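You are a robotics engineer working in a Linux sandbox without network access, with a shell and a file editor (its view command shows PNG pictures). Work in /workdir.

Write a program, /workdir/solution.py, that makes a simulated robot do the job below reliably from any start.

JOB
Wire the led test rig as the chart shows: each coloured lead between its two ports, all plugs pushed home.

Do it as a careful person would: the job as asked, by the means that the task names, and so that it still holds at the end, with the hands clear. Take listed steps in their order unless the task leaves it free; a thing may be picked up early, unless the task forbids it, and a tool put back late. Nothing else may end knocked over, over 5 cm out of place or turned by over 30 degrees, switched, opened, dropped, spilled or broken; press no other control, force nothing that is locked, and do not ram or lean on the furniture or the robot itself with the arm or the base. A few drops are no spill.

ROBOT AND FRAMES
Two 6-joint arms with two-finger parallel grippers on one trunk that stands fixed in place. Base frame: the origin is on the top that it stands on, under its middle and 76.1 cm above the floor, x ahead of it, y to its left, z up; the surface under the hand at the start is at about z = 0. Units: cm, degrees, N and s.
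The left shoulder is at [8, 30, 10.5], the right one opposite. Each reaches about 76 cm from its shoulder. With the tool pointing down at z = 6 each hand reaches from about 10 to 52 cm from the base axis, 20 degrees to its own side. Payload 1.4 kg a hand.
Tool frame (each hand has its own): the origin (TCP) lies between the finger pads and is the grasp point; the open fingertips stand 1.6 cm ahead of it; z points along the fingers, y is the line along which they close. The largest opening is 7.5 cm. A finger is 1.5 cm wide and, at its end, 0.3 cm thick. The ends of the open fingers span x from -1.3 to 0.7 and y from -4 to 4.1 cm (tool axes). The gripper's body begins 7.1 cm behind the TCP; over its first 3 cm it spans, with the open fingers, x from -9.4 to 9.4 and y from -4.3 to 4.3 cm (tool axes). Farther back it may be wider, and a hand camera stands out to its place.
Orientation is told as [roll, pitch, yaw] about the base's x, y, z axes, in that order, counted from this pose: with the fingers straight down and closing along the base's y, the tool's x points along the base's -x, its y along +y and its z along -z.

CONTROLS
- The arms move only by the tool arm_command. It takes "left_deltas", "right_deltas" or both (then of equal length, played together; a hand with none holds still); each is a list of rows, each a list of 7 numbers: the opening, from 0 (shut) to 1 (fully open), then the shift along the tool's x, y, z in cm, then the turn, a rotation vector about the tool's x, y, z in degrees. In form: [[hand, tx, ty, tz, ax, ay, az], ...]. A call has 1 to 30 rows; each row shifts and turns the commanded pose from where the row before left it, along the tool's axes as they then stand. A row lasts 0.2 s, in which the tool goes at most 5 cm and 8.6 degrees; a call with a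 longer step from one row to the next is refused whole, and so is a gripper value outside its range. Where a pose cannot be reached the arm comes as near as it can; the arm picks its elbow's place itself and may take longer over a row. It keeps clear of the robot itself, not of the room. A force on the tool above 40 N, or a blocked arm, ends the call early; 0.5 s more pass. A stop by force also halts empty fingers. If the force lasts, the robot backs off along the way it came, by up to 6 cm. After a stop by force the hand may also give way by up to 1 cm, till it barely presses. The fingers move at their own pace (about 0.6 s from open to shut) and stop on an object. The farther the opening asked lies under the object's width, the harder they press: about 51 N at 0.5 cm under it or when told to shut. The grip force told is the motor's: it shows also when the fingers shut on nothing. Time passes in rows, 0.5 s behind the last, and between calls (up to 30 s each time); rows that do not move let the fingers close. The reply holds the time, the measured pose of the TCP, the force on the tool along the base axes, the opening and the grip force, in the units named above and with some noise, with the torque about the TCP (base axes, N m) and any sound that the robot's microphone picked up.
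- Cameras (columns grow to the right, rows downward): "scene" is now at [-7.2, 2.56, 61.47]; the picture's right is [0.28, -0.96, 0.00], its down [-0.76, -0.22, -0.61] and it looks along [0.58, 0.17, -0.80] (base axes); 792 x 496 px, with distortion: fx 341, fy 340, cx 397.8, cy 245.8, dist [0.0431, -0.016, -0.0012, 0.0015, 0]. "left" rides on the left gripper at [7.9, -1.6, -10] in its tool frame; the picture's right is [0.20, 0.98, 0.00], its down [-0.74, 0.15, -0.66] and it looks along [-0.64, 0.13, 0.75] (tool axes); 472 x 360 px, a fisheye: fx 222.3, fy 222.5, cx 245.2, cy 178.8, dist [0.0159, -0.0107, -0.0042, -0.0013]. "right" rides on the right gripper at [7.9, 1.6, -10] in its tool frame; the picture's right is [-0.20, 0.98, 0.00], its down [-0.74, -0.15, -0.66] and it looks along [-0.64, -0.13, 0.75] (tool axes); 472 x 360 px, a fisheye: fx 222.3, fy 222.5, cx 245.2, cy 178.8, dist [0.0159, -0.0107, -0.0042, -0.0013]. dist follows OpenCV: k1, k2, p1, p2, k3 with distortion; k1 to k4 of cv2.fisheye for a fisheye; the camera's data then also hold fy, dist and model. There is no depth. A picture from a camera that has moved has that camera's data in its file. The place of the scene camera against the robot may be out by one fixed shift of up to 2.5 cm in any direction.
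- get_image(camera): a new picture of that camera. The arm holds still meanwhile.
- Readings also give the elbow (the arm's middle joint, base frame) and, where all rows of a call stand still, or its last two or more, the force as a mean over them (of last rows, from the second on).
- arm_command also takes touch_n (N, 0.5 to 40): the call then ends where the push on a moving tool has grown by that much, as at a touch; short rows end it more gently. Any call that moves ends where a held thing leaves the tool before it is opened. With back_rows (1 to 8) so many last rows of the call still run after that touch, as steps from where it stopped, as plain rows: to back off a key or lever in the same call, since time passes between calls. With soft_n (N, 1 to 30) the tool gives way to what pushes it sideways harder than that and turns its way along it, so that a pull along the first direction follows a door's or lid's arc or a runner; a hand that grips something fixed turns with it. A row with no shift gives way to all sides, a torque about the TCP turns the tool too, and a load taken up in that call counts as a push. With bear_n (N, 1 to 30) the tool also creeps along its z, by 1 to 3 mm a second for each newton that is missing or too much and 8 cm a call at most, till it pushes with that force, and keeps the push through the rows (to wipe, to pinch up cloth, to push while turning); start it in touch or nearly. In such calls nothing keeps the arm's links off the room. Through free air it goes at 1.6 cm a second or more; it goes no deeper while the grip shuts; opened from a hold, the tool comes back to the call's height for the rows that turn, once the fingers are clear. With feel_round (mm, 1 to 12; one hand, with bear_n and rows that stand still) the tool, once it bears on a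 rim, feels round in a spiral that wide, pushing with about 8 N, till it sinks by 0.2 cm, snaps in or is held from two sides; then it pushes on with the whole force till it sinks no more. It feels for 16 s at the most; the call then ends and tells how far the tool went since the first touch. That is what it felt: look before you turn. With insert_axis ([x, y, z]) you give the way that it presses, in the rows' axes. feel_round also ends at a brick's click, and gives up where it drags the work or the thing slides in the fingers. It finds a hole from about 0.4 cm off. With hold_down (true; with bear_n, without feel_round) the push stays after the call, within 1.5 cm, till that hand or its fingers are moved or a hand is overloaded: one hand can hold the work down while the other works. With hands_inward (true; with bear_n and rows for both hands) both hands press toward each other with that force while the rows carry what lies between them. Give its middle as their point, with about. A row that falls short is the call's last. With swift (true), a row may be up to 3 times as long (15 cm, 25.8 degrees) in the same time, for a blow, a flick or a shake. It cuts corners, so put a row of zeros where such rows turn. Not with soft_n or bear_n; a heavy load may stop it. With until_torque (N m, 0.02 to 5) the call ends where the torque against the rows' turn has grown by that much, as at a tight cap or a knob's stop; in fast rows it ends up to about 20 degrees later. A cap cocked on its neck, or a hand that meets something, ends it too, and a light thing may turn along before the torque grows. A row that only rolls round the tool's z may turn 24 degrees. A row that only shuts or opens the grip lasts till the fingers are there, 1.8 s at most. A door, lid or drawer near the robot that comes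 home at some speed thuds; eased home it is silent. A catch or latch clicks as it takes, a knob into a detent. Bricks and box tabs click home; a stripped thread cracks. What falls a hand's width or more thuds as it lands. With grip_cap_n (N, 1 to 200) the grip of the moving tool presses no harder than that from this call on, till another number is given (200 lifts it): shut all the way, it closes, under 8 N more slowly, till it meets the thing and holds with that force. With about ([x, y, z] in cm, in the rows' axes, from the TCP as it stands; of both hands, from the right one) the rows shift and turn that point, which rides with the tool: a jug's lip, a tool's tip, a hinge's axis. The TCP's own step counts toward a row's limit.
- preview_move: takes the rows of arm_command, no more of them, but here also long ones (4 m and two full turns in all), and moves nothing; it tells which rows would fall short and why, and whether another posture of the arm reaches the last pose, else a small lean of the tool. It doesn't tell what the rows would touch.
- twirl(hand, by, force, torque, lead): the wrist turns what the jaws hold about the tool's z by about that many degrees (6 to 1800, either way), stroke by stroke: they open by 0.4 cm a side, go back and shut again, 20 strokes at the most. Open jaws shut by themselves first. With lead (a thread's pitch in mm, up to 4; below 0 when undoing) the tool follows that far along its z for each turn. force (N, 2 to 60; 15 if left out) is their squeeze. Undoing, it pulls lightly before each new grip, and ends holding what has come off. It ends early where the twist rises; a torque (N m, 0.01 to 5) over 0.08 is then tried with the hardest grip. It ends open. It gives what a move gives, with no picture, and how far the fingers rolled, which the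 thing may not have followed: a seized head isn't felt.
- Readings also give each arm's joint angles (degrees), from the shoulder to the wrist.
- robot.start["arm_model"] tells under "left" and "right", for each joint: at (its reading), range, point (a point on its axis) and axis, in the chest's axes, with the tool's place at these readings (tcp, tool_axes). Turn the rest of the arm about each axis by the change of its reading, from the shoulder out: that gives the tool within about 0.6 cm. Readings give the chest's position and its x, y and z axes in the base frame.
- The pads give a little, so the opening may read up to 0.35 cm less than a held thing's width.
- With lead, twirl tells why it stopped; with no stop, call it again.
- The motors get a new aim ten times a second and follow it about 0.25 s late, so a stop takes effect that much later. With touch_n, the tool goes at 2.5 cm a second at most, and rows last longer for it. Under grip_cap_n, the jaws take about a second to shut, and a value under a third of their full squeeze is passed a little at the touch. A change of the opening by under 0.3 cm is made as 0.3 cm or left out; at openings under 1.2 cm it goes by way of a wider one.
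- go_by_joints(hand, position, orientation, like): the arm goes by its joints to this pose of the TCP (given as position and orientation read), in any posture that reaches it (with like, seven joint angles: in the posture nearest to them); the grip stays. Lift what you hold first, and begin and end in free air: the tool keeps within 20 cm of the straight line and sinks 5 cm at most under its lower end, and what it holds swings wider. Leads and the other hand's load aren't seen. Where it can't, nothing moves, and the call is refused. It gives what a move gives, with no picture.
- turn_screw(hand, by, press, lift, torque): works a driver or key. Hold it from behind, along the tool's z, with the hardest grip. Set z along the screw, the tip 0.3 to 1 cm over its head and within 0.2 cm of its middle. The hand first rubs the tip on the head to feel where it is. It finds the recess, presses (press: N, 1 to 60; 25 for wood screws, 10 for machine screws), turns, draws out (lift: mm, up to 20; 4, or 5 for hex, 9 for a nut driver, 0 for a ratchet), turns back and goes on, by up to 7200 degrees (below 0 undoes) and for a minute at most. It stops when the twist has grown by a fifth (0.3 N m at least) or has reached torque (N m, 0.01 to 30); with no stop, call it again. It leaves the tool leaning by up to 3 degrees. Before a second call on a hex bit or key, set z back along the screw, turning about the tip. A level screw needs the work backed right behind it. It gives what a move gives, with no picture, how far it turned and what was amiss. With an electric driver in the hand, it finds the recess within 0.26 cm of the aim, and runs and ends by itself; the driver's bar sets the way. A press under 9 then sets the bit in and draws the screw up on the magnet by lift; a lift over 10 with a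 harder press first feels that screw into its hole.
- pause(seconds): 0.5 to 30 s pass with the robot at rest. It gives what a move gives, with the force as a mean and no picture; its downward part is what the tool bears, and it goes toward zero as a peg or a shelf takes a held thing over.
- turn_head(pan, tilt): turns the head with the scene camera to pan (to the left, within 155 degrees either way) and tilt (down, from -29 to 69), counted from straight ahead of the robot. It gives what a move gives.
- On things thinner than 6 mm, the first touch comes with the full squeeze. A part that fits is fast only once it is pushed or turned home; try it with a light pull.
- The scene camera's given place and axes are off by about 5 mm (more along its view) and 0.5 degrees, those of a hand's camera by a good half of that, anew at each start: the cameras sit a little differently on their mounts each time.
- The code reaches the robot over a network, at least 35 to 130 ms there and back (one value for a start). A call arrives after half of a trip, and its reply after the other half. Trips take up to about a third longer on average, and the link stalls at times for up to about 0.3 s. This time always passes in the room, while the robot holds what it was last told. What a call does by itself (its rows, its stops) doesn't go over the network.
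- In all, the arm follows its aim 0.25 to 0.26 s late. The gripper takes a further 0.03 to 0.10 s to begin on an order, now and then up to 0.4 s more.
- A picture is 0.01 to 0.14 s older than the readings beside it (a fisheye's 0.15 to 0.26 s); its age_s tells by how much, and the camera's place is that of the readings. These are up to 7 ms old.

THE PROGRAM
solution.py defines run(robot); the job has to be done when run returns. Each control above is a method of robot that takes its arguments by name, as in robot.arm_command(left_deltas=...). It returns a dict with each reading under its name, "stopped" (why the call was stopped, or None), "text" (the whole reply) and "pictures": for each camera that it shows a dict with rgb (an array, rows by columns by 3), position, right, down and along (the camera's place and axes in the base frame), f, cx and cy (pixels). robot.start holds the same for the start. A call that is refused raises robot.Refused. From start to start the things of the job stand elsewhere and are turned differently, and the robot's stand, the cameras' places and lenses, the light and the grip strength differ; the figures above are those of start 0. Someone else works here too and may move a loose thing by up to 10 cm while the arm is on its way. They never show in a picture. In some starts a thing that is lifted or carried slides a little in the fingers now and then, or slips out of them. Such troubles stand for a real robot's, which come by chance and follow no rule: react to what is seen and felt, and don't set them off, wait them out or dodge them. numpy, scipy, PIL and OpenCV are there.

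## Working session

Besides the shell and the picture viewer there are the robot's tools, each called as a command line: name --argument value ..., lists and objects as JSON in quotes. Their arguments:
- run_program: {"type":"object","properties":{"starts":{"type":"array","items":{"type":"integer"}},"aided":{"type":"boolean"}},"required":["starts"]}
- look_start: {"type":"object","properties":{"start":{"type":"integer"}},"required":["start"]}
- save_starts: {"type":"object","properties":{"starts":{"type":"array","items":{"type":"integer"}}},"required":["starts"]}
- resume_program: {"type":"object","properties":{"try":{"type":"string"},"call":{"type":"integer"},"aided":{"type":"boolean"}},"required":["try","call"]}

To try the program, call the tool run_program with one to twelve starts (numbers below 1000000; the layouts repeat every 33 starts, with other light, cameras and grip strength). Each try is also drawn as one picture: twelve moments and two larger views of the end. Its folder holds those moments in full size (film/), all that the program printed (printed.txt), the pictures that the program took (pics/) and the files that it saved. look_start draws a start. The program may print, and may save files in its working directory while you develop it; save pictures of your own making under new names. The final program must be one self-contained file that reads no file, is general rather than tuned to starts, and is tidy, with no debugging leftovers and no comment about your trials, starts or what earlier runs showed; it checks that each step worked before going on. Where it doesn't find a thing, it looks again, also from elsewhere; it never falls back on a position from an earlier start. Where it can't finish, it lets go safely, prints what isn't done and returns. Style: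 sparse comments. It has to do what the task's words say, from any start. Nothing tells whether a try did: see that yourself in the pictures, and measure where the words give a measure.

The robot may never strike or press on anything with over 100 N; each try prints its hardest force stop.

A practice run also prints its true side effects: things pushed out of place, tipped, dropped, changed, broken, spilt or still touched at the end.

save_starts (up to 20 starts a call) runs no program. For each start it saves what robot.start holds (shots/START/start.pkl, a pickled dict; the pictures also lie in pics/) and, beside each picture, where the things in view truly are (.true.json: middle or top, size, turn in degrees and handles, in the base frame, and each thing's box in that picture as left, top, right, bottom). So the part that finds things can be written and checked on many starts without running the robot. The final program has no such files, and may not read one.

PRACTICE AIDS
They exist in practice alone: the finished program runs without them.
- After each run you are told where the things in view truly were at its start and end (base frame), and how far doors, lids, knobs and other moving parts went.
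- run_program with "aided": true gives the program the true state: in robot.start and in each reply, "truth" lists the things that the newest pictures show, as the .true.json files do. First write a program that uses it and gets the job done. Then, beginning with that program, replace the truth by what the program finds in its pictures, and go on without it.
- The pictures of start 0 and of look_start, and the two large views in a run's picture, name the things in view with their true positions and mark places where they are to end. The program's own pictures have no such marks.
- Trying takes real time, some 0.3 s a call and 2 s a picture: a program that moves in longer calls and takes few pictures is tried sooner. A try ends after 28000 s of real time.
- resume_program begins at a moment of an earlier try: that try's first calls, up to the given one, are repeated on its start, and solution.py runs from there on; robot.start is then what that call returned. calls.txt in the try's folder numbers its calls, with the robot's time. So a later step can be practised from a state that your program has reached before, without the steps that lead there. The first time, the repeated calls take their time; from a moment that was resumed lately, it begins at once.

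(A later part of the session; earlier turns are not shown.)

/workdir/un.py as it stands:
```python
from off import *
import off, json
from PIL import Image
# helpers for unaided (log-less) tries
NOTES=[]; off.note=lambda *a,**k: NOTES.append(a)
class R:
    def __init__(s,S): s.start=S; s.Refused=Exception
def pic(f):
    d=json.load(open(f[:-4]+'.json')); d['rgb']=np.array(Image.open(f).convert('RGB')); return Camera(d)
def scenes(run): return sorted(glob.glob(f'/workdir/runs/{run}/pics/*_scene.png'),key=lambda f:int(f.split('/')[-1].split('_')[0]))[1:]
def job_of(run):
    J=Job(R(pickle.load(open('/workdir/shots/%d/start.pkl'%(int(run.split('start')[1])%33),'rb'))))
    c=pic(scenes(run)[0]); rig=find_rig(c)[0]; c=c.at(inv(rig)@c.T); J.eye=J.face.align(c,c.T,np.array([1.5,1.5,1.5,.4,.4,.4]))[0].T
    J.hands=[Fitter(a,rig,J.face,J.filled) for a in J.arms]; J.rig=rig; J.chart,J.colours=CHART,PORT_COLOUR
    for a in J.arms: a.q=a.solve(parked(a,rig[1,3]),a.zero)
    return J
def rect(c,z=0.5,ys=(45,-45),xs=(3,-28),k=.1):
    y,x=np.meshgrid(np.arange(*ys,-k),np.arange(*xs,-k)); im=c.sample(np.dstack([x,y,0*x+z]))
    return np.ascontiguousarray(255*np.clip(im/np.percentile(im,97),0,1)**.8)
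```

run_program --starts '[6024,6025,6026,6027,6028,6029,6030,6031,6032,6033,6034,6035]'

```text
start 6024: the program ran to its end; ended at 763 s after 534 calls; force stops 0; side effects: none; picture: runs/046_start6024/film.png
truly, at the start (base frame, cm): black test lead middle [26.9, 30.0, 0.6]; black test plug middle [28.5, 40.6, 0.7], turned -23.0 degrees; black test plug middle [35.4, 37.5, 0.7], turned -39.0 degrees; red test lead middle [28.0, 29.7, 0.3]; red test plug middle [38.7, 27.7, 0.6], turned -111.0 degrees; red test plug middle [36.3, 23.8, 0.6], turned -109.0 degrees; orange test lead middle [26.9, 19.5, 0.3]; orange test plug middle [37.3, 17.2, 0.6], turned -116.0 degrees; orange test plug middle [35.3, 13.0, 0.6], turned -116.0 degrees; blue test lead middle [28.1, 1.6, 0.3]; blue test plug middle [37.3, 6.9, 0.6], turned -73.0 degrees; blue test plug middle [38.6, 2.5, 0.6], turned -73.0 degrees; yellow test lead middle [28.2, -7.9, 0.3]; yellow test plug middle [37.6, -3.2, 0.6], turned -76.0 degrees; yellow test plug middle [38.8, -7.6, 0.6], turned -76.0 degrees; green test lead middle [18.3, -18.5, 0.3]
truly, at the end (base frame, cm): black test lead middle [35.7, 20.3, 3.1]; black test plug middle [43.4, 9.6, 4.0], turned -91.0 degrees; black test plug middle [43.4, 31.4, 4.0], turned -90.0 degrees; red test lead middle [33.5, 30.1, 2.0]; red test plug middle [43.4, 35.6, 4.0], turned -90.0 degrees; red test plug middle [43.4, 24.6, 4.0], turned -90.0 degrees; orange test lead middle [33.3, 16.6, 2.1]; orange test plug middle [43.4, 20.4, 4.0], turned -90.0 degrees; orange test plug middle [43.4, 13.8, 4.0], turned -90.0 degrees; blue test lead middle [35.2, -6.3, 2.5]; blue test plug middle [43.4, -13.6, 4.0], turned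 -90.0 degrees; blue test plug middle [43.4, 1.2, 4.0], turned -90.0 degrees; yellow test lead middle [33.9, -2.1, 2.0]; yellow test plug middle [43.4, 5.4, 4.0], turned -90.0 degrees; yellow test plug middle [43.4, -9.4, 4.0], turned -90.0 degrees; green test lead middle [34.4, -14.9, 2.5]
All plugs are home.

start 6025: the program ran to its end; ended at 934 s after 660 calls; force stops 0; side effects: none; picture: runs/046_start6025/film.png
truly, at the start (base frame, cm): black test lead middle [25.4, 29.0, 0.3]; black test plug middle [35.5, 25.7, 0.6], turned -120.0 degrees; black test plug middle [33.2, 21.7, 0.6], turned -120.0 degrees; red test lead middle [19.9, 13.4, 0.3]; red test plug middle [30.5, 14.5, 0.6], turned -97.0 degrees; red test plug middle [29.8, 9.9, 0.7], turned -96.0 degrees; orange test lead middle [29.1, 10.4, 0.3]; orange test plug middle [39.2, 7.1, 0.6], turned -121.0 degrees; orange test plug middle [36.9, 3.2, 0.6], turned -121.0 degrees; blue test lead middle [28.5, -2.0, 0.3]; blue test plug middle [39.1, -1.6, 0.6], turned -100.0 degrees; blue test plug middle [38.3, -6.1, 0.6], turned -100.0 degrees; yellow test lead middle [19.2, -6.0, 0.3]; yellow test plug middle [29.8, -6.4, 0.6], turned -105.0 degrees; yellow test plug middle [28.6, -10.9, 0.6], turned -105.0 degrees; green test lead middle [22.3, -20.2, 0.3]
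truly, at the end (base frame, cm): black test lead middle [35.0, 10.4, 2.7]; black test plug middle [43.4, 21.4, 4.0], turned -90.0 degrees; black test plug middle [43.4, -0.4, 4.0], turned -90.0 degrees; red test lead middle [33.5, 20.3, 2.2]; red test plug middle [43.4, 25.6, 4.0], turned -90.0 degrees; red test plug middle [43.4, 14.6, 4.0], turned -91.0 degrees; orange test lead middle [33.3, 7.3, 2.0]; orange test plug middle [43.4, 10.4, 4.0], turned -90.0 degrees; orange test plug middle [43.4, 3.8, 4.0], turned -90.0 degrees; blue test lead middle [33.9, -16.2, 2.1]; blue test plug middle [43.4, -8.8, 4.0], turned -90.0 degrees; blue test plug middle [43.4, -23.6, 4.0], turned -90.0 degrees; yellow test lead middle [33.8, -12.0, 2.2]; yellow test plug middle [43.4, -4.6, 4.0], turned -90.0 degrees; yellow test plug middle [43.4, -19.4, 4.0], turned -90.0 degrees; green test lead middle [34.5, -24.9, 2.2]
All plugs are home.

start 6026: the program ran to its end; ended at 769 s after 563 calls; force stops 0; side effects: none; picture: runs/046_start6026/film.png
truly, at the start (base frame, cm): black test lead middle [23.9, 30.8, 0.4]; black test plug middle [33.7, 35.0, 0.6], turned -81.0 degrees; black test plug middle [34.4, 30.3, 0.7], turned -80.0 degrees; red test lead middle [29.4, 26.8, 0.3]; red test plug middle [40.2, 26.6, 0.6], turned -102.0 degrees; red test plug middle [38.7, 22.2, 0.6], turned -104.0 degrees; orange test lead middle [20.9, 16.0, 0.3]; orange test plug middle [31.5, 15.9, 0.6], turned -103.0 degrees; orange test plug middle [30.4, 11.5, 0.6], turned -103.0 degrees; blue test lead middle [22.9, 8.3, 0.3]; blue test plug middle [33.4, 7.1, 0.6], turned -109.0 degrees; blue test plug middle [32.0, 2.8, 0.6], turned -109.0 degrees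; yellow test lead middle [26.8, -5.2, 0.3]; yellow test plug middle [37.4, -4.9, 0.6], turned -101.0 degrees; yellow test plug middle [36.5, -9.4, 0.6], turned -101.0 degrees; green test lead middle [25.0, -16.7, 0.3]
truly, at the end (base frame, cm): black test lead middle [36.2, 20.4, 2.9]; black test plug middle [43.4, 9.6, 4.0], turned -90.0 degrees; black test plug middle [43.4, 31.4, 4.0], turned -90.0 degrees; red test lead middle [33.5, 30.1, 2.1]; red test plug middle [43.4, 35.6, 4.0], turned -90.0 degrees; red test plug middle [43.4, 24.6, 4.0], turned -90.0 degrees; orange test lead middle [33.3, 16.8, 2.1]; orange test plug middle [43.4, 20.4, 4.0], turned -90.0 degrees; orange test plug middle [43.4, 13.8, 4.0], turned -90.0 degrees; blue test lead middle [33.9, -5.1, 2.2]; blue test plug middle [43.4, 1.2, 4.0], turned -90.0 degrees; blue test plug middle [43.4, -13.6, 4.0], turned -90.0 degrees; yellow test lead middle [34.0, -3.0, 2.2]; yellow test plug middle [43.4, 5.4, 4.0], turned -89.0 degrees; yellow test plug middle [43.4, -9.4, 4.0], turned -90.0 degrees; green test lead middle [34.4, -14.8, 2.4]
All plugs are home.

start 6027: the program ran to its end; ended at 766 s after 542 calls; force stops 0; side effects: none; picture: runs/046_start6027/film.png
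truly, at the start (base frame, cm): black test lead middle [29.2, 21.7, 0.3]; black test plug middle [37.7, 28.1, 0.6], turned -65.0 degrees; black test plug middle [39.6, 23.9, 0.6], turned -65.0 degrees; red test lead middle [27.0, 13.1, 0.3]; red test plug middle [36.5, 17.8, 0.6], turned -77.0 degrees; red test plug middle [37.6, 13.3, 0.6], turned -77.0 degrees; orange test lead middle [28.2, 4.0, 0.3]; orange test plug middle [38.5, 6.6, 0.6], turned -89.0 degrees; orange test plug middle [38.6, 2.0, 0.6], turned -89.0 degrees; blue test lead middle [23.4, -4.1, 0.3]; blue test plug middle [33.7, -1.5, 0.6], turned -88.0 degrees; blue test plug middle [33.8, -6.1, 0.6], turned -88.0 degrees; yellow test lead middle [22.7, -11.7, 0.5]; yellow test plug middle [32.8, -14.3, 0.8], turned 79.0 degrees; yellow test plug middle [30.6, -17.6, 0.6], turned 48.0 degrees; green test lead middle [24.8, -24.1, 0.3]
truly, at the end (base frame, cm): black test lead middle [36.2, 10.5, 2.8]; black test plug middle [43.4, -0.4, 4.0], turned -91.0 degrees; black test plug middle [43.4, 21.4, 4.0], turned -90.0 degrees; red test lead middle [33.5, 20.0, 2.0]; red test plug middle [43.4, 25.6, 4.0], turned -90.0 degrees; red test plug middle [43.4, 14.6, 4.0], turned -90.0 degrees; orange test lead middle [33.3, 6.9, 2.1]; orange test plug middle [43.4, 10.4, 4.0], turned -90.0 degrees; orange test plug middle [43.4, 3.8, 4.0], turned -90.0 degrees; blue test lead middle [35.2, -16.3, 2.7]; blue test plug middle [43.4, -23.6, 4.0], turned -90.0 degrees; blue test plug middle [43.4, -8.8, 4.0], turned -90.0 degrees; yellow test lead middle [35.5, -12.2, 2.3]; yellow test plug middle [43.4, -4.6, 4.0], turned 91.0 degrees; yellow test plug middle [43.4, -19.4, 4.0], turned 90.0 degrees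; green test lead middle [34.5, -24.5, 2.1]
All plugs are home.

start 6028: the program ran to its end; ended at 770 s after 556 calls; force stops 0; side effects: none; picture: runs/046_start6028/film.png
truly, at the start (base frame, cm): black test lead middle [21.7, 42.8, 0.3]; black test plug middle [32.2, 44.6, 0.6], turned -93.0 degrees; black test plug middle [32.0, 40.0, 0.6], turned -93.0 degrees; red test lead middle [19.4, 29.3, 0.3]; red test plug middle [29.8, 31.1, 0.6], turned -93.0 degrees; red test plug middle [29.6, 26.5, 0.6], turned -93.0 degrees; orange test lead middle [25.5, 20.4, 0.3]; orange test plug middle [36.0, 22.1, 0.6], turned -93.0 degrees; orange test plug middle [35.7, 17.5, 0.6], turned -93.0 degrees; blue test lead middle [26.0, 6.1, 0.3]; blue test plug middle [35.9, 10.0, 0.6], turned -81.0 degrees; blue test plug middle [36.6, 5.5, 0.6], turned -81.0 degrees; yellow test lead middle [23.8, -1.4, 0.3]; yellow test plug middle [34.3, 0.1, 0.6], turned -94.0 degrees; yellow test plug middle [33.9, -4.4, 0.6], turned -94.0 degrees; green test lead middle [19.7, -13.1, 0.3]
truly, at the end (base frame, cm): black test lead middle [35.9, 25.5, 3.3]; black test plug middle [43.4, 14.6, 4.0], turned -90.0 degrees; black test plug middle [43.4, 36.4, 4.0], turned -90.0 degrees; red test lead middle [33.6, 35.0, 2.0]; red test plug middle [43.4, 40.6, 4.0], turned -90.0 degrees; red test plug middle [43.4, 29.6, 4.0], turned -90.0 degrees; orange test lead middle [33.3, 22.0, 2.1]; orange test plug middle [43.4, 25.4, 4.0], turned -90.0 degrees; orange test plug middle [43.4, 18.8, 4.0], turned -90.0 degrees; blue test lead middle [35.2, -1.2, 2.5]; blue test plug middle [43.4, -8.6, 4.0], turned -90.0 degrees; blue test plug middle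 [43.4, 6.2, 4.0], turned -90.0 degrees; yellow test lead middle [33.9, 3.0, 1.9]; yellow test plug middle [43.4, 10.4, 4.0], turned -90.0 degrees; yellow test plug middle [43.4, -4.4, 4.0], turned -90.0 degrees; green test lead middle [34.5, -9.8, 2.2]
All plugs are home.

start 6029: the program ran to its end; ended at 836 s after 558 calls; force stops 0; side effects: none; picture: runs/046_start6029/film.png
truly, at the start (base frame, cm): black test lead middle [23.8, 46.2, 0.3]; black test plug middle [34.5, 46.6, 0.6], turned -101.0 degrees; black test plug middle [33.6, 42.0, 0.6], turned -101.0 degrees; red test lead middle [21.4, 27.3, 0.3]; red test plug middle [30.9, 32.0, 0.6], turned -76.0 degrees; red test plug middle [32.0, 27.5, 0.6], turned -76.0 degrees; orange test lead middle [22.6, 20.6, 0.3]; orange test plug middle [32.8, 23.2, 0.6], turned -88.0 degrees; orange test plug middle [33.0, 18.6, 0.6], turned -88.0 degrees; blue test lead middle [23.1, 12.1, 0.3]; blue test plug middle [33.6, 13.8, 0.6], turned -93.0 degrees; blue test plug middle [33.3, 9.2, 0.6], turned -93.0 degrees; yellow test lead middle [16.3, 0.7, 0.3]; yellow test plug middle [26.9, 0.7, 0.6], turned -103.0 degrees; yellow test plug middle [25.9, -3.8, 0.6], turned -103.0 degrees; green test lead middle [15.4, -8.6, 0.3]
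truly, at the end (base frame, cm): black test lead middle [29.9, 25.4, 2.8]; black test plug middle [38.4, 36.4, 4.0], turned -90.0 degrees; black test plug middle [38.4, 14.6, 4.0], turned -90.0 degrees; red test lead middle [28.5, 34.9, 2.0]; red test plug middle [38.4, 40.6, 4.0], turned -90.0 degrees; red test plug middle [38.4, 29.6, 4.0], turned -90.0 degrees; orange test lead middle [28.3, 22.1, 2.1]; orange test plug middle [38.4, 25.4, 4.0], turned -90.0 degrees; orange test plug middle [38.4, 18.8, 4.0], turned -90.0 degrees; blue test lead middle [30.1, -1.2, 2.9]; blue test plug middle [38.4, -8.6, 4.0], turned -90.0 degrees; blue test plug middle [38.4, 6.2, 4.0], turned -90.0 degrees; yellow test lead middle [28.9, 2.9, 2.0]; yellow test plug middle [38.4, 10.4, 4.0], turned -90.0 degrees; yellow test plug middle [38.4, -4.4, 4.0], turned -90.0 degrees; green test lead middle [29.4, -9.9, 2.5]
All plugs are home.

start 6030: the program ran to its end; ended at 796 s after 582 calls; force stops 0; side effects: none; picture: runs/046_start6030/film.png
truly, at the start (base frame, cm): black test lead middle [25.0, 27.8, 0.3]; black test plug middle [32.1, 35.7, 0.6], turned -53.0 degrees; black test plug middle [34.8, 32.0, 0.6], turned -52.0 degrees; red test lead middle [21.1, 19.1, 0.3]; red test plug middle [29.5, 25.6, 0.6], turned -65.0 degrees; red test plug middle [31.4, 21.4, 0.6], turned -65.0 degrees; orange test lead middle [29.2, 16.3, 0.3]; orange test plug middle [39.8, 18.8, 0.6], turned -99.0 degrees; orange test plug middle [39.1, 14.2, 0.6], turned -99.0 degrees; blue test lead middle [24.5, 3.2, 0.3]; blue test plug middle [35.1, 4.2, 0.6], turned -97.0 degrees; blue test plug middle [34.5, -0.4, 0.6], turned -97.0 degrees; yellow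 test lead middle [29.6, -11.7, 0.3]; yellow test plug middle [37.9, -5.1, 0.6], turned -64.0 degrees; yellow test plug middle [39.9, -9.2, 0.6], turned -64.0 degrees; green test lead middle [26.0, -20.4, 0.3]
truly, at the end (base frame, cm): black test lead middle [37.4, 20.4, 3.0]; black test plug middle [43.4, 9.6, 4.0], turned -91.0 degrees; black test plug middle [43.4, 31.4, 4.0], turned -90.0 degrees; red test lead middle [36.6, 26.1, 3.7]; red test plug middle [43.4, 35.6, 4.0], turned -90.0 degrees; red test plug middle [43.4, 24.6, 4.0], turned -90.0 degrees; orange test lead middle [33.5, 15.5, 2.1]; orange test plug middle [43.4, 20.4, 4.0], turned -90.0 degrees; orange test plug middle [43.4, 13.8, 4.0], turned -90.0 degrees; blue test lead middle [33.9, -5.1, 2.3]; blue test plug middle [43.4, 1.2, 4.0], turned -90.0 degrees; blue test plug middle [43.4, -13.6, 4.0], turned -90.0 degrees; yellow test lead middle [34.0, -2.8, 2.2]; yellow test plug middle [43.4, 5.4, 4.0], turned -89.0 degrees; yellow test plug middle [43.4, -9.4, 4.0], turned -89.0 degrees; green test lead middle [34.4, -14.8, 2.4]
All plugs are home.

start 6031: the program ran to its end; ended at 993 s after 695 calls; force stops 0; side effects: none; picture: runs/046_start6031/film.png
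truly, at the start (base frame, cm): black test lead middle [22.1, 26.7, 0.3]; black test plug middle [32.4, 29.0, 0.6], turned -90.0 degrees; black test plug middle [32.5, 24.4, 0.6], turned -90.0 degrees; red test lead middle [24.6, 13.9, 0.3]; red test plug middle [34.7, 17.4, 0.6], turned -84.0 degrees; red test plug middle [35.2, 12.8, 0.6], turned -84.0 degrees; orange test lead middle [21.7, 0.2, 0.3]; orange test plug middle [31.3, 5.3, 0.6], turned -72.0 degrees; orange test plug middle [32.0, 0.9, 0.7], turned -73.0 degrees; blue test lead middle [23.0, -1.8, 0.5]; blue test plug middle [33.2, -4.8, 0.6], turned -121.0 degrees; blue test plug middle [30.8, -8.9, 0.6], turned -115.0 degrees; yellow test lead middle [29.0, -11.6, 0.3]; yellow test plug middle [39.7, -10.7, 0.6], turned -106.0 degrees; yellow test plug middle [38.5, -15.1, 0.6], turned -106.0 degrees; green test lead middle [24.7, -26.1, 0.3]
truly, at the end (base frame, cm): black test lead middle [35.7, 10.4, 3.3]; black test plug middle [43.4, -0.4, 4.0], turned -90.0 degrees; black test plug middle [43.4, 21.4, 4.0], turned -90.0 degrees; red test lead middle [33.5, 20.1, 2.1]; red test plug middle [43.4, 25.6, 4.0], turned -90.0 degrees; red test plug middle [43.4, 14.6, 4.0], turned -90.0 degrees; orange test lead middle [33.3, 6.8, 2.1]; orange test plug middle [43.4, 10.4, 4.0], turned -90.0 degrees; orange test plug middle [43.4, 3.8, 4.0], turned -90.0 degrees; blue test lead middle [33.8, -16.3, 2.2]; blue test plug middle [43.4, -8.8, 4.0], turned -90.0 degrees; blue test plug middle [43.4, -23.6, 4.0], turned -90.0 degrees; yellow test lead middle [34.0, -12.6, 2.1]; yellow test plug middle [43.4, -4.6, 4.0], turned -90.0 degrees; yellow test plug middle [43.4, -19.4, 4.0], turned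 -90.0 degrees; green test lead middle [34.5, -24.8, 2.2]
All plugs are home.

start 6032: the program ran to its end; ended at 885 s after 647 calls; force stops 0; side effects: none; picture: runs/046_start6032/film.png
truly, at the start (base frame, cm): black test lead middle [26.9, 35.2, 0.3]; black test plug middle [37.4, 34.3, 0.6], turned -108.0 degrees; black test plug middle [36.0, 29.9, 0.6], turned -108.0 degrees; red test lead middle [19.4, 22.2, 0.3]; red test plug middle [30.0, 22.9, 0.6], turned -99.0 degrees; red test plug middle [29.3, 18.4, 0.6], turned -99.0 degrees; orange test lead middle [26.9, 12.1, 0.3]; orange test plug middle [37.2, 15.3, 0.6], turned -85.0 degrees; orange test plug middle [37.3, 10.7, 0.6], turned -86.0 degrees; blue test lead middle [21.6, 5.7, 0.3]; blue test plug middle [31.8, 5.4, 0.6], turned -106.0 degrees; blue test plug middle [31.6, 1.4, 0.6], turned -104.0 degrees; yellow test lead middle [25.7, -6.0, 0.3]; yellow test plug middle [35.4, -2.9, 0.6], turned -76.0 degrees; yellow test plug middle [36.5, -7.4, 0.6], turned -76.0 degrees; green test lead middle [13.8, -9.3, 0.3]
truly, at the end (base frame, cm): black test lead middle [34.9, 20.5, 2.8]; black test plug middle [43.4, 31.4, 4.0], turned -90.0 degrees; black test plug middle [43.4, 9.6, 4.0], turned -90.0 degrees; red test lead middle [33.5, 30.0, 2.0]; red test plug middle [43.4, 35.6, 4.0], turned -90.0 degrees; red test plug middle [43.4, 24.6, 4.0], turned -90.0 degrees; orange test lead middle [33.3, 17.0, 2.1]; orange test plug middle [43.4, 20.4, 4.0], turned -90.0 degrees; orange test plug middle [43.4, 13.8, 4.0], turned -90.0 degrees; blue test lead middle [33.9, -5.4, 2.1]; blue test plug middle [43.4, 1.2, 4.0], turned -90.0 degrees; blue test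 plug middle [43.4, -13.6, 4.0], turned -90.0 degrees; yellow test lead middle [34.1, -3.3, 2.2]; yellow test plug middle [43.4, 5.4, 4.0], turned -89.0 degrees; yellow test plug middle [43.4, -9.4, 4.0], turned -90.0 degrees; green test lead middle [34.5, -15.0, 2.6]
All plugs are home.

start 6033: the program ran to its end; ended at 782 s after 557 calls; force stops 0; side effects: none; picture: runs/046_start6033/film.png
truly, at the start (base frame, cm): black test lead middle [21.5, 28.1, 0.3]; black test plug middle [32.1, 27.0, 0.6], turned -108.0 degrees; black test plug middle [30.7, 22.6, 0.6], turned -108.0 degrees; red test lead middle [21.0, 17.4, 0.3]; red test plug middle [31.6, 17.9, 0.6], turned -100.0 degrees; red test plug middle [30.8, 13.3, 0.6], turned -100.0 degrees; orange test lead middle [24.0, 5.9, 0.3]; orange test plug middle [34.3, 8.3, 0.6], turned -90.0 degrees; orange test plug middle [34.3, 3.7, 0.6], turned -90.0 degrees; blue test lead middle [20.9, -2.4, 0.3]; blue test plug middle [31.5, -1.6, 0.6], turned -99.0 degrees; blue test plug middle [30.8, -6.2, 0.6], turned -99.0 degrees; yellow test lead middle [28.5, -9.2, 0.3]; yellow test plug middle [39.0, -6.8, 0.6], turned -95.0 degrees; yellow test plug middle [38.6, -11.4, 0.6], turned -95.0 degrees; green test lead middle [26.6, -31.0, 0.5]
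truly, at the end (base frame, cm): black test lead middle [34.9, 10.5, 2.9]; black test plug middle [43.4, 21.4, 4.0], turned -90.0 degrees; black test plug middle [43.4, -0.4, 4.0], turned -91.0 degrees; red test lead middle [33.5, 20.1, 2.1]; red test plug middle [43.4, 25.6, 4.0], turned -90.0 degrees; red test plug middle [43.4, 14.6, 4.0], turned -90.0 degrees; orange test lead middle [33.3, 7.0, 2.1]; orange test plug middle [43.4, 10.4, 4.0], turned -90.0 degrees; orange test plug middle [43.4, 3.8, 4.0], turned -90.0 degrees; blue test lead middle [35.2, -16.2, 2.8]; blue test plug middle [43.4, -23.6, 4.0], turned -90.0 degrees; blue test plug middle [43.4, -8.8, 4.0], turned -90.0 degrees; yellow test lead middle [33.9, -12.4, 2.1]; yellow test plug middle [43.4, -4.6, 4.0], turned -90.0 degrees; yellow test plug middle [43.4, -19.4, 4.0], turned -90.0 degrees; green test lead middle [34.5, -24.7, 2.1]
All plugs are home.

start 6034: the program ran to its end; ended at 960 s after 726 calls; force stops 0; side effects: none; picture: runs/046_start6034/film.png
truly, at the start (base frame, cm): black test lead middle [31.0, 38.9, 0.3]; black test plug middle [41.5, 37.2, 0.6], turned -112.0 degrees; black test plug middle [39.8, 32.9, 0.6], turned -112.0 degrees; red test lead middle [21.0, 15.6, 0.3]; red test plug middle [30.7, 20.2, 0.6], turned -78.0 degrees; red test plug middle [31.5, 15.4, 0.6], turned -74.0 degrees; orange test lead middle [29.2, 11.5, 0.4]; orange test plug middle [38.8, 13.9, 0.6], turned -91.0 degrees; orange test plug middle [40.2, 9.4, 0.6], turned -92.0 degrees; blue test lead middle [27.6, 0.2, 0.3]; blue test plug middle [38.2, 1.2, 0.6], turned -97.0 degrees; blue test plug middle [37.6, -3.3, 0.6], turned -97.0 degrees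; yellow test lead middle [23.2, -8.6, 0.3]; yellow test plug middle [33.7, -7.3, 0.6], turned -96.0 degrees; yellow test plug middle [33.2, -11.9, 0.6], turned -96.0 degrees; green test lead middle [26.8, -21.1, 0.3]
truly, at the end (base frame, cm): black test lead middle [35.2, 15.5, 2.1]; black test plug middle [43.4, 26.4, 4.0], turned -90.0 degrees; black test plug middle [43.4, 4.6, 4.0], turned -90.0 degrees; red test lead middle [34.1, 23.2, 2.4]; red test plug middle [43.4, 30.6, 4.0], turned -90.0 degrees; red test plug middle [43.4, 19.6, 4.0], turned -90.0 degrees; orange test lead middle [33.6, 14.1, 2.4]; orange test plug middle [43.4, 15.4, 4.0], turned -90.0 degrees; orange test plug middle [43.4, 8.8, 4.0], turned -90.0 degrees; blue test lead middle [35.1, -11.1, 2.5]; blue test plug middle [43.4, -18.6, 4.0], turned -90.0 degrees; blue test plug middle [43.4, -3.8, 4.0], turned -90.0 degrees; yellow test lead middle [33.9, -7.1, 2.0]; yellow test plug middle [43.4, 0.4, 4.0], turned -90.0 degrees; yellow test plug middle [43.4, -14.4, 4.0], turned -90.0 degrees; green test lead middle [34.5, -19.9, 2.2]
All plugs are home.

start 6035: the program ran to its end; ended at 842 s after 587 calls; force stops 0; side effects: none; picture: runs/046_start6035/film.png
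truly, at the start (base frame, cm): black test lead middle [31.4, 45.5, 0.3]; black test plug middle [41.2, 41.3, 0.6], turned -125.0 degrees; black test plug middle [38.5, 37.6, 0.6], turned -125.0 degrees; red test lead middle [19.1, 26.8, 0.3]; red test plug middle [29.3, 24.0, 0.6], turned -118.0 degrees; red test plug middle [27.1, 19.9, 0.6], turned -118.0 degrees; orange test lead middle [29.5, 18.9, 0.3]; orange test plug middle [40.0, 18.4, 0.6], turned -105.0 degrees; orange test plug middle [38.8, 14.0, 0.6], turned -105.0 degrees; blue test lead middle [28.8, 7.9, 0.3]; blue test plug middle [39.2, 6.1, 0.6], turned -113.0 degrees; blue test plug middle [37.4, 1.8, 0.6], turned -113.0 degrees; yellow test lead middle [26.8, -8.0, 0.3]; yellow test plug middle [36.9, -4.6, 0.6], turned -84.0 degrees; yellow test plug middle [37.3, -9.2, 0.6], turned -84.0 degrees; green test lead middle [23.3, -20.7, 0.4]
truly, at the end (base frame, cm): black test lead middle [34.9, 20.5, 2.6]; black test plug middle [43.4, 31.4, 4.0], turned -90.0 degrees; black test plug middle [43.4, 9.6, 4.0], turned -91.0 degrees; red test lead middle [33.5, 30.2, 2.2]; red test plug middle [43.4, 35.6, 4.0], turned -90.0 degrees; red test plug middle [43.4, 24.6, 4.0], turned -90.0 degrees; orange test lead middle [33.4, 17.5, 2.0]; orange test plug middle [43.4, 20.4, 4.0], turned -90.0 degrees; orange test plug middle [43.4, 13.8, 4.0], turned -90.0 degrees; blue test lead middle [33.9, -5.1, 2.2]; blue test plug middle [43.4, 1.2, 4.0], turned -90.0 degrees; blue test plug middle [43.4, -13.6, 4.0], turned -90.0 degrees; yellow test lead middle [34.0, -3.0, 2.2]; yellow test plug middle [43.4, 5.4, 4.0], turned -90.0 degrees; yellow test plug middle [43.4, -9.4, 4.0], turned -90.0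 degrees; green test lead middle [34.4, -14.7, 2.4]
All plugs are home.
```

```bash
cd /workdir; cat ue.py; python3 ue.py 046; ls runs/046_start6030; grep -l -i thud runs/046_*/calls.txt; head -c 600 runs/046_start6030/calls.txt
```

```text
from un import *
ims=[]
for run in sorted(glob.glob('/workdir/runs/%s_start*'%sys.argv[1])):
    run=run.split('/')[-1]; J=job_of(run); f=scenes(run)[-1]
    c=pic(f).at(J.eye)
    im=rect(c,z=4.0,ys=(-3,-39),xs=(5,-15),k=.075)
    for p in (8,12,11,13):
        cv2.putText(im,PORT_COLOUR[p][0],(int((-3-PORT_Y[p])/.075)-5,14),0,.6,(255,255,255),2)
    cv2.putText(im,run[-4:]+' '+f.split('/')[-1][:-10],(3,255),0,.5,(0,0,255),1); ims.append(im)
save('b',sheet(ims,3))
calls.txt
film
film.png
pics
printed.txt
solution.py
1 2.4 s arm_command
2 3.2 s go_by_joints
3 5.6 s arm_command
4 6.3 s go_by_joints
5 7.5 s turn_head
6 7.6 s get_image
7 10.5 s arm_command
8 10.6 s get_image
9 12.7 s arm_command
10 12.8 s get_image
11 14.9 s arm_command
12 16.4 s arm_command
13 17.2 s go_by_joints
14 19.8 s arm_command
15 19.8 s get_image
16 22.0 s arm_command
17 22.1 s get_image
18 24.6 s arm_command
19 26.1 s arm_command
20 26.9 s go_by_joints
21 27.0 s get_image
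22 32.0 s arm_command
23 33.2 s arm_command
24 33.2 s get_image
25 34.7 s arm_command
26 34.7 s get_image
27 36.0 s arm_command
28 37.2 s arm_command
29 38.6 s arm
```

View /workdir/v/b.png

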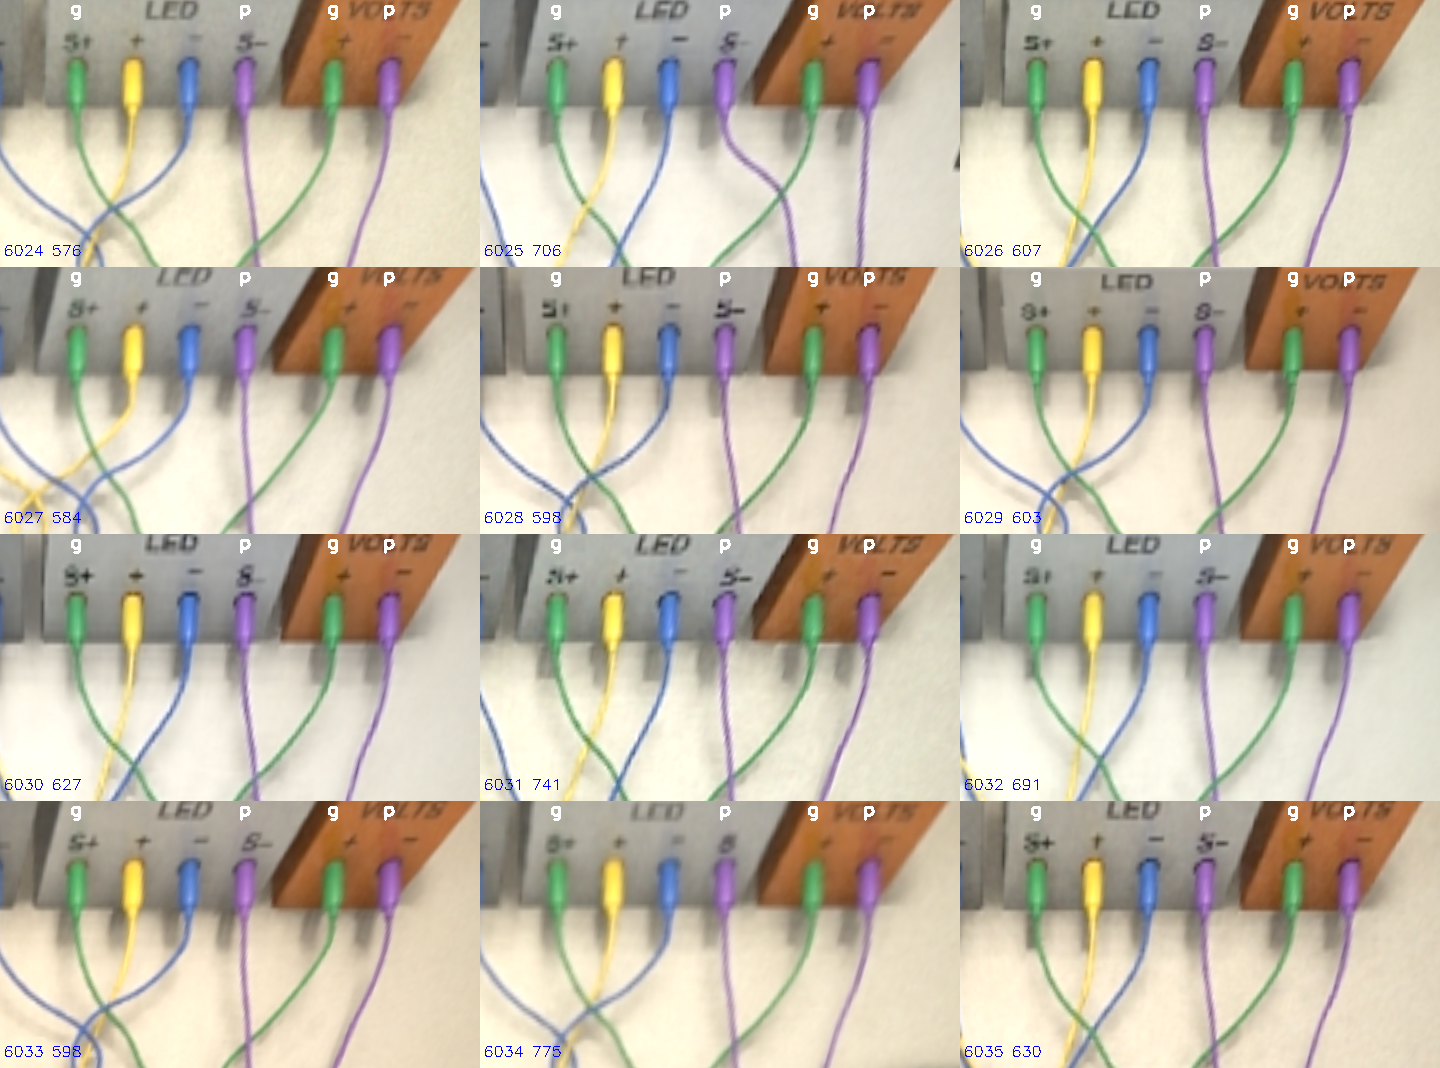

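View /workdir/runs/046_start6030/film.png

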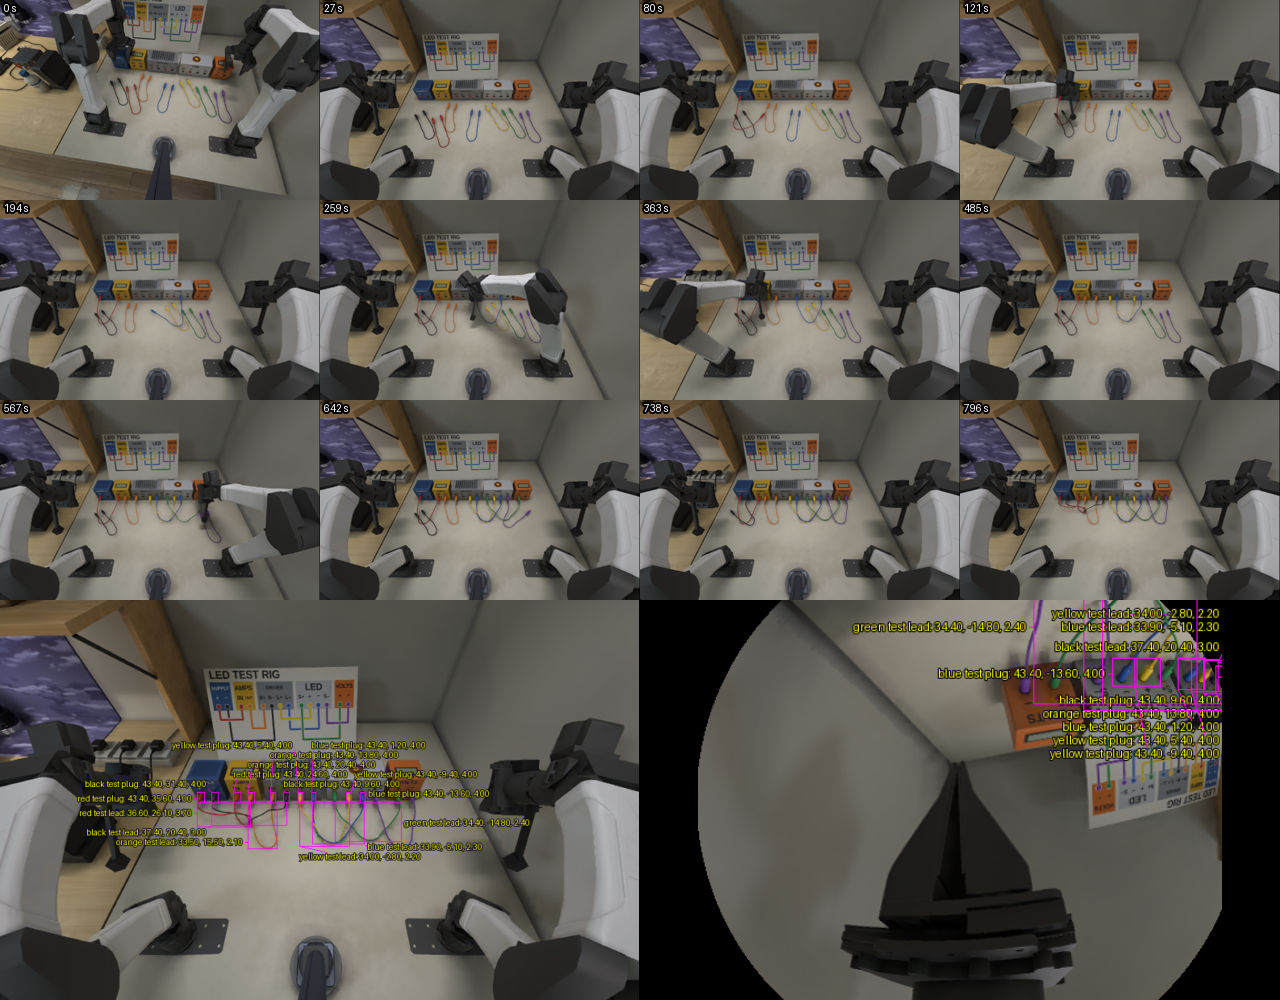

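```bash
cd /workdir; cmp solution.py final_046.py && echo same
```

```text
same
```

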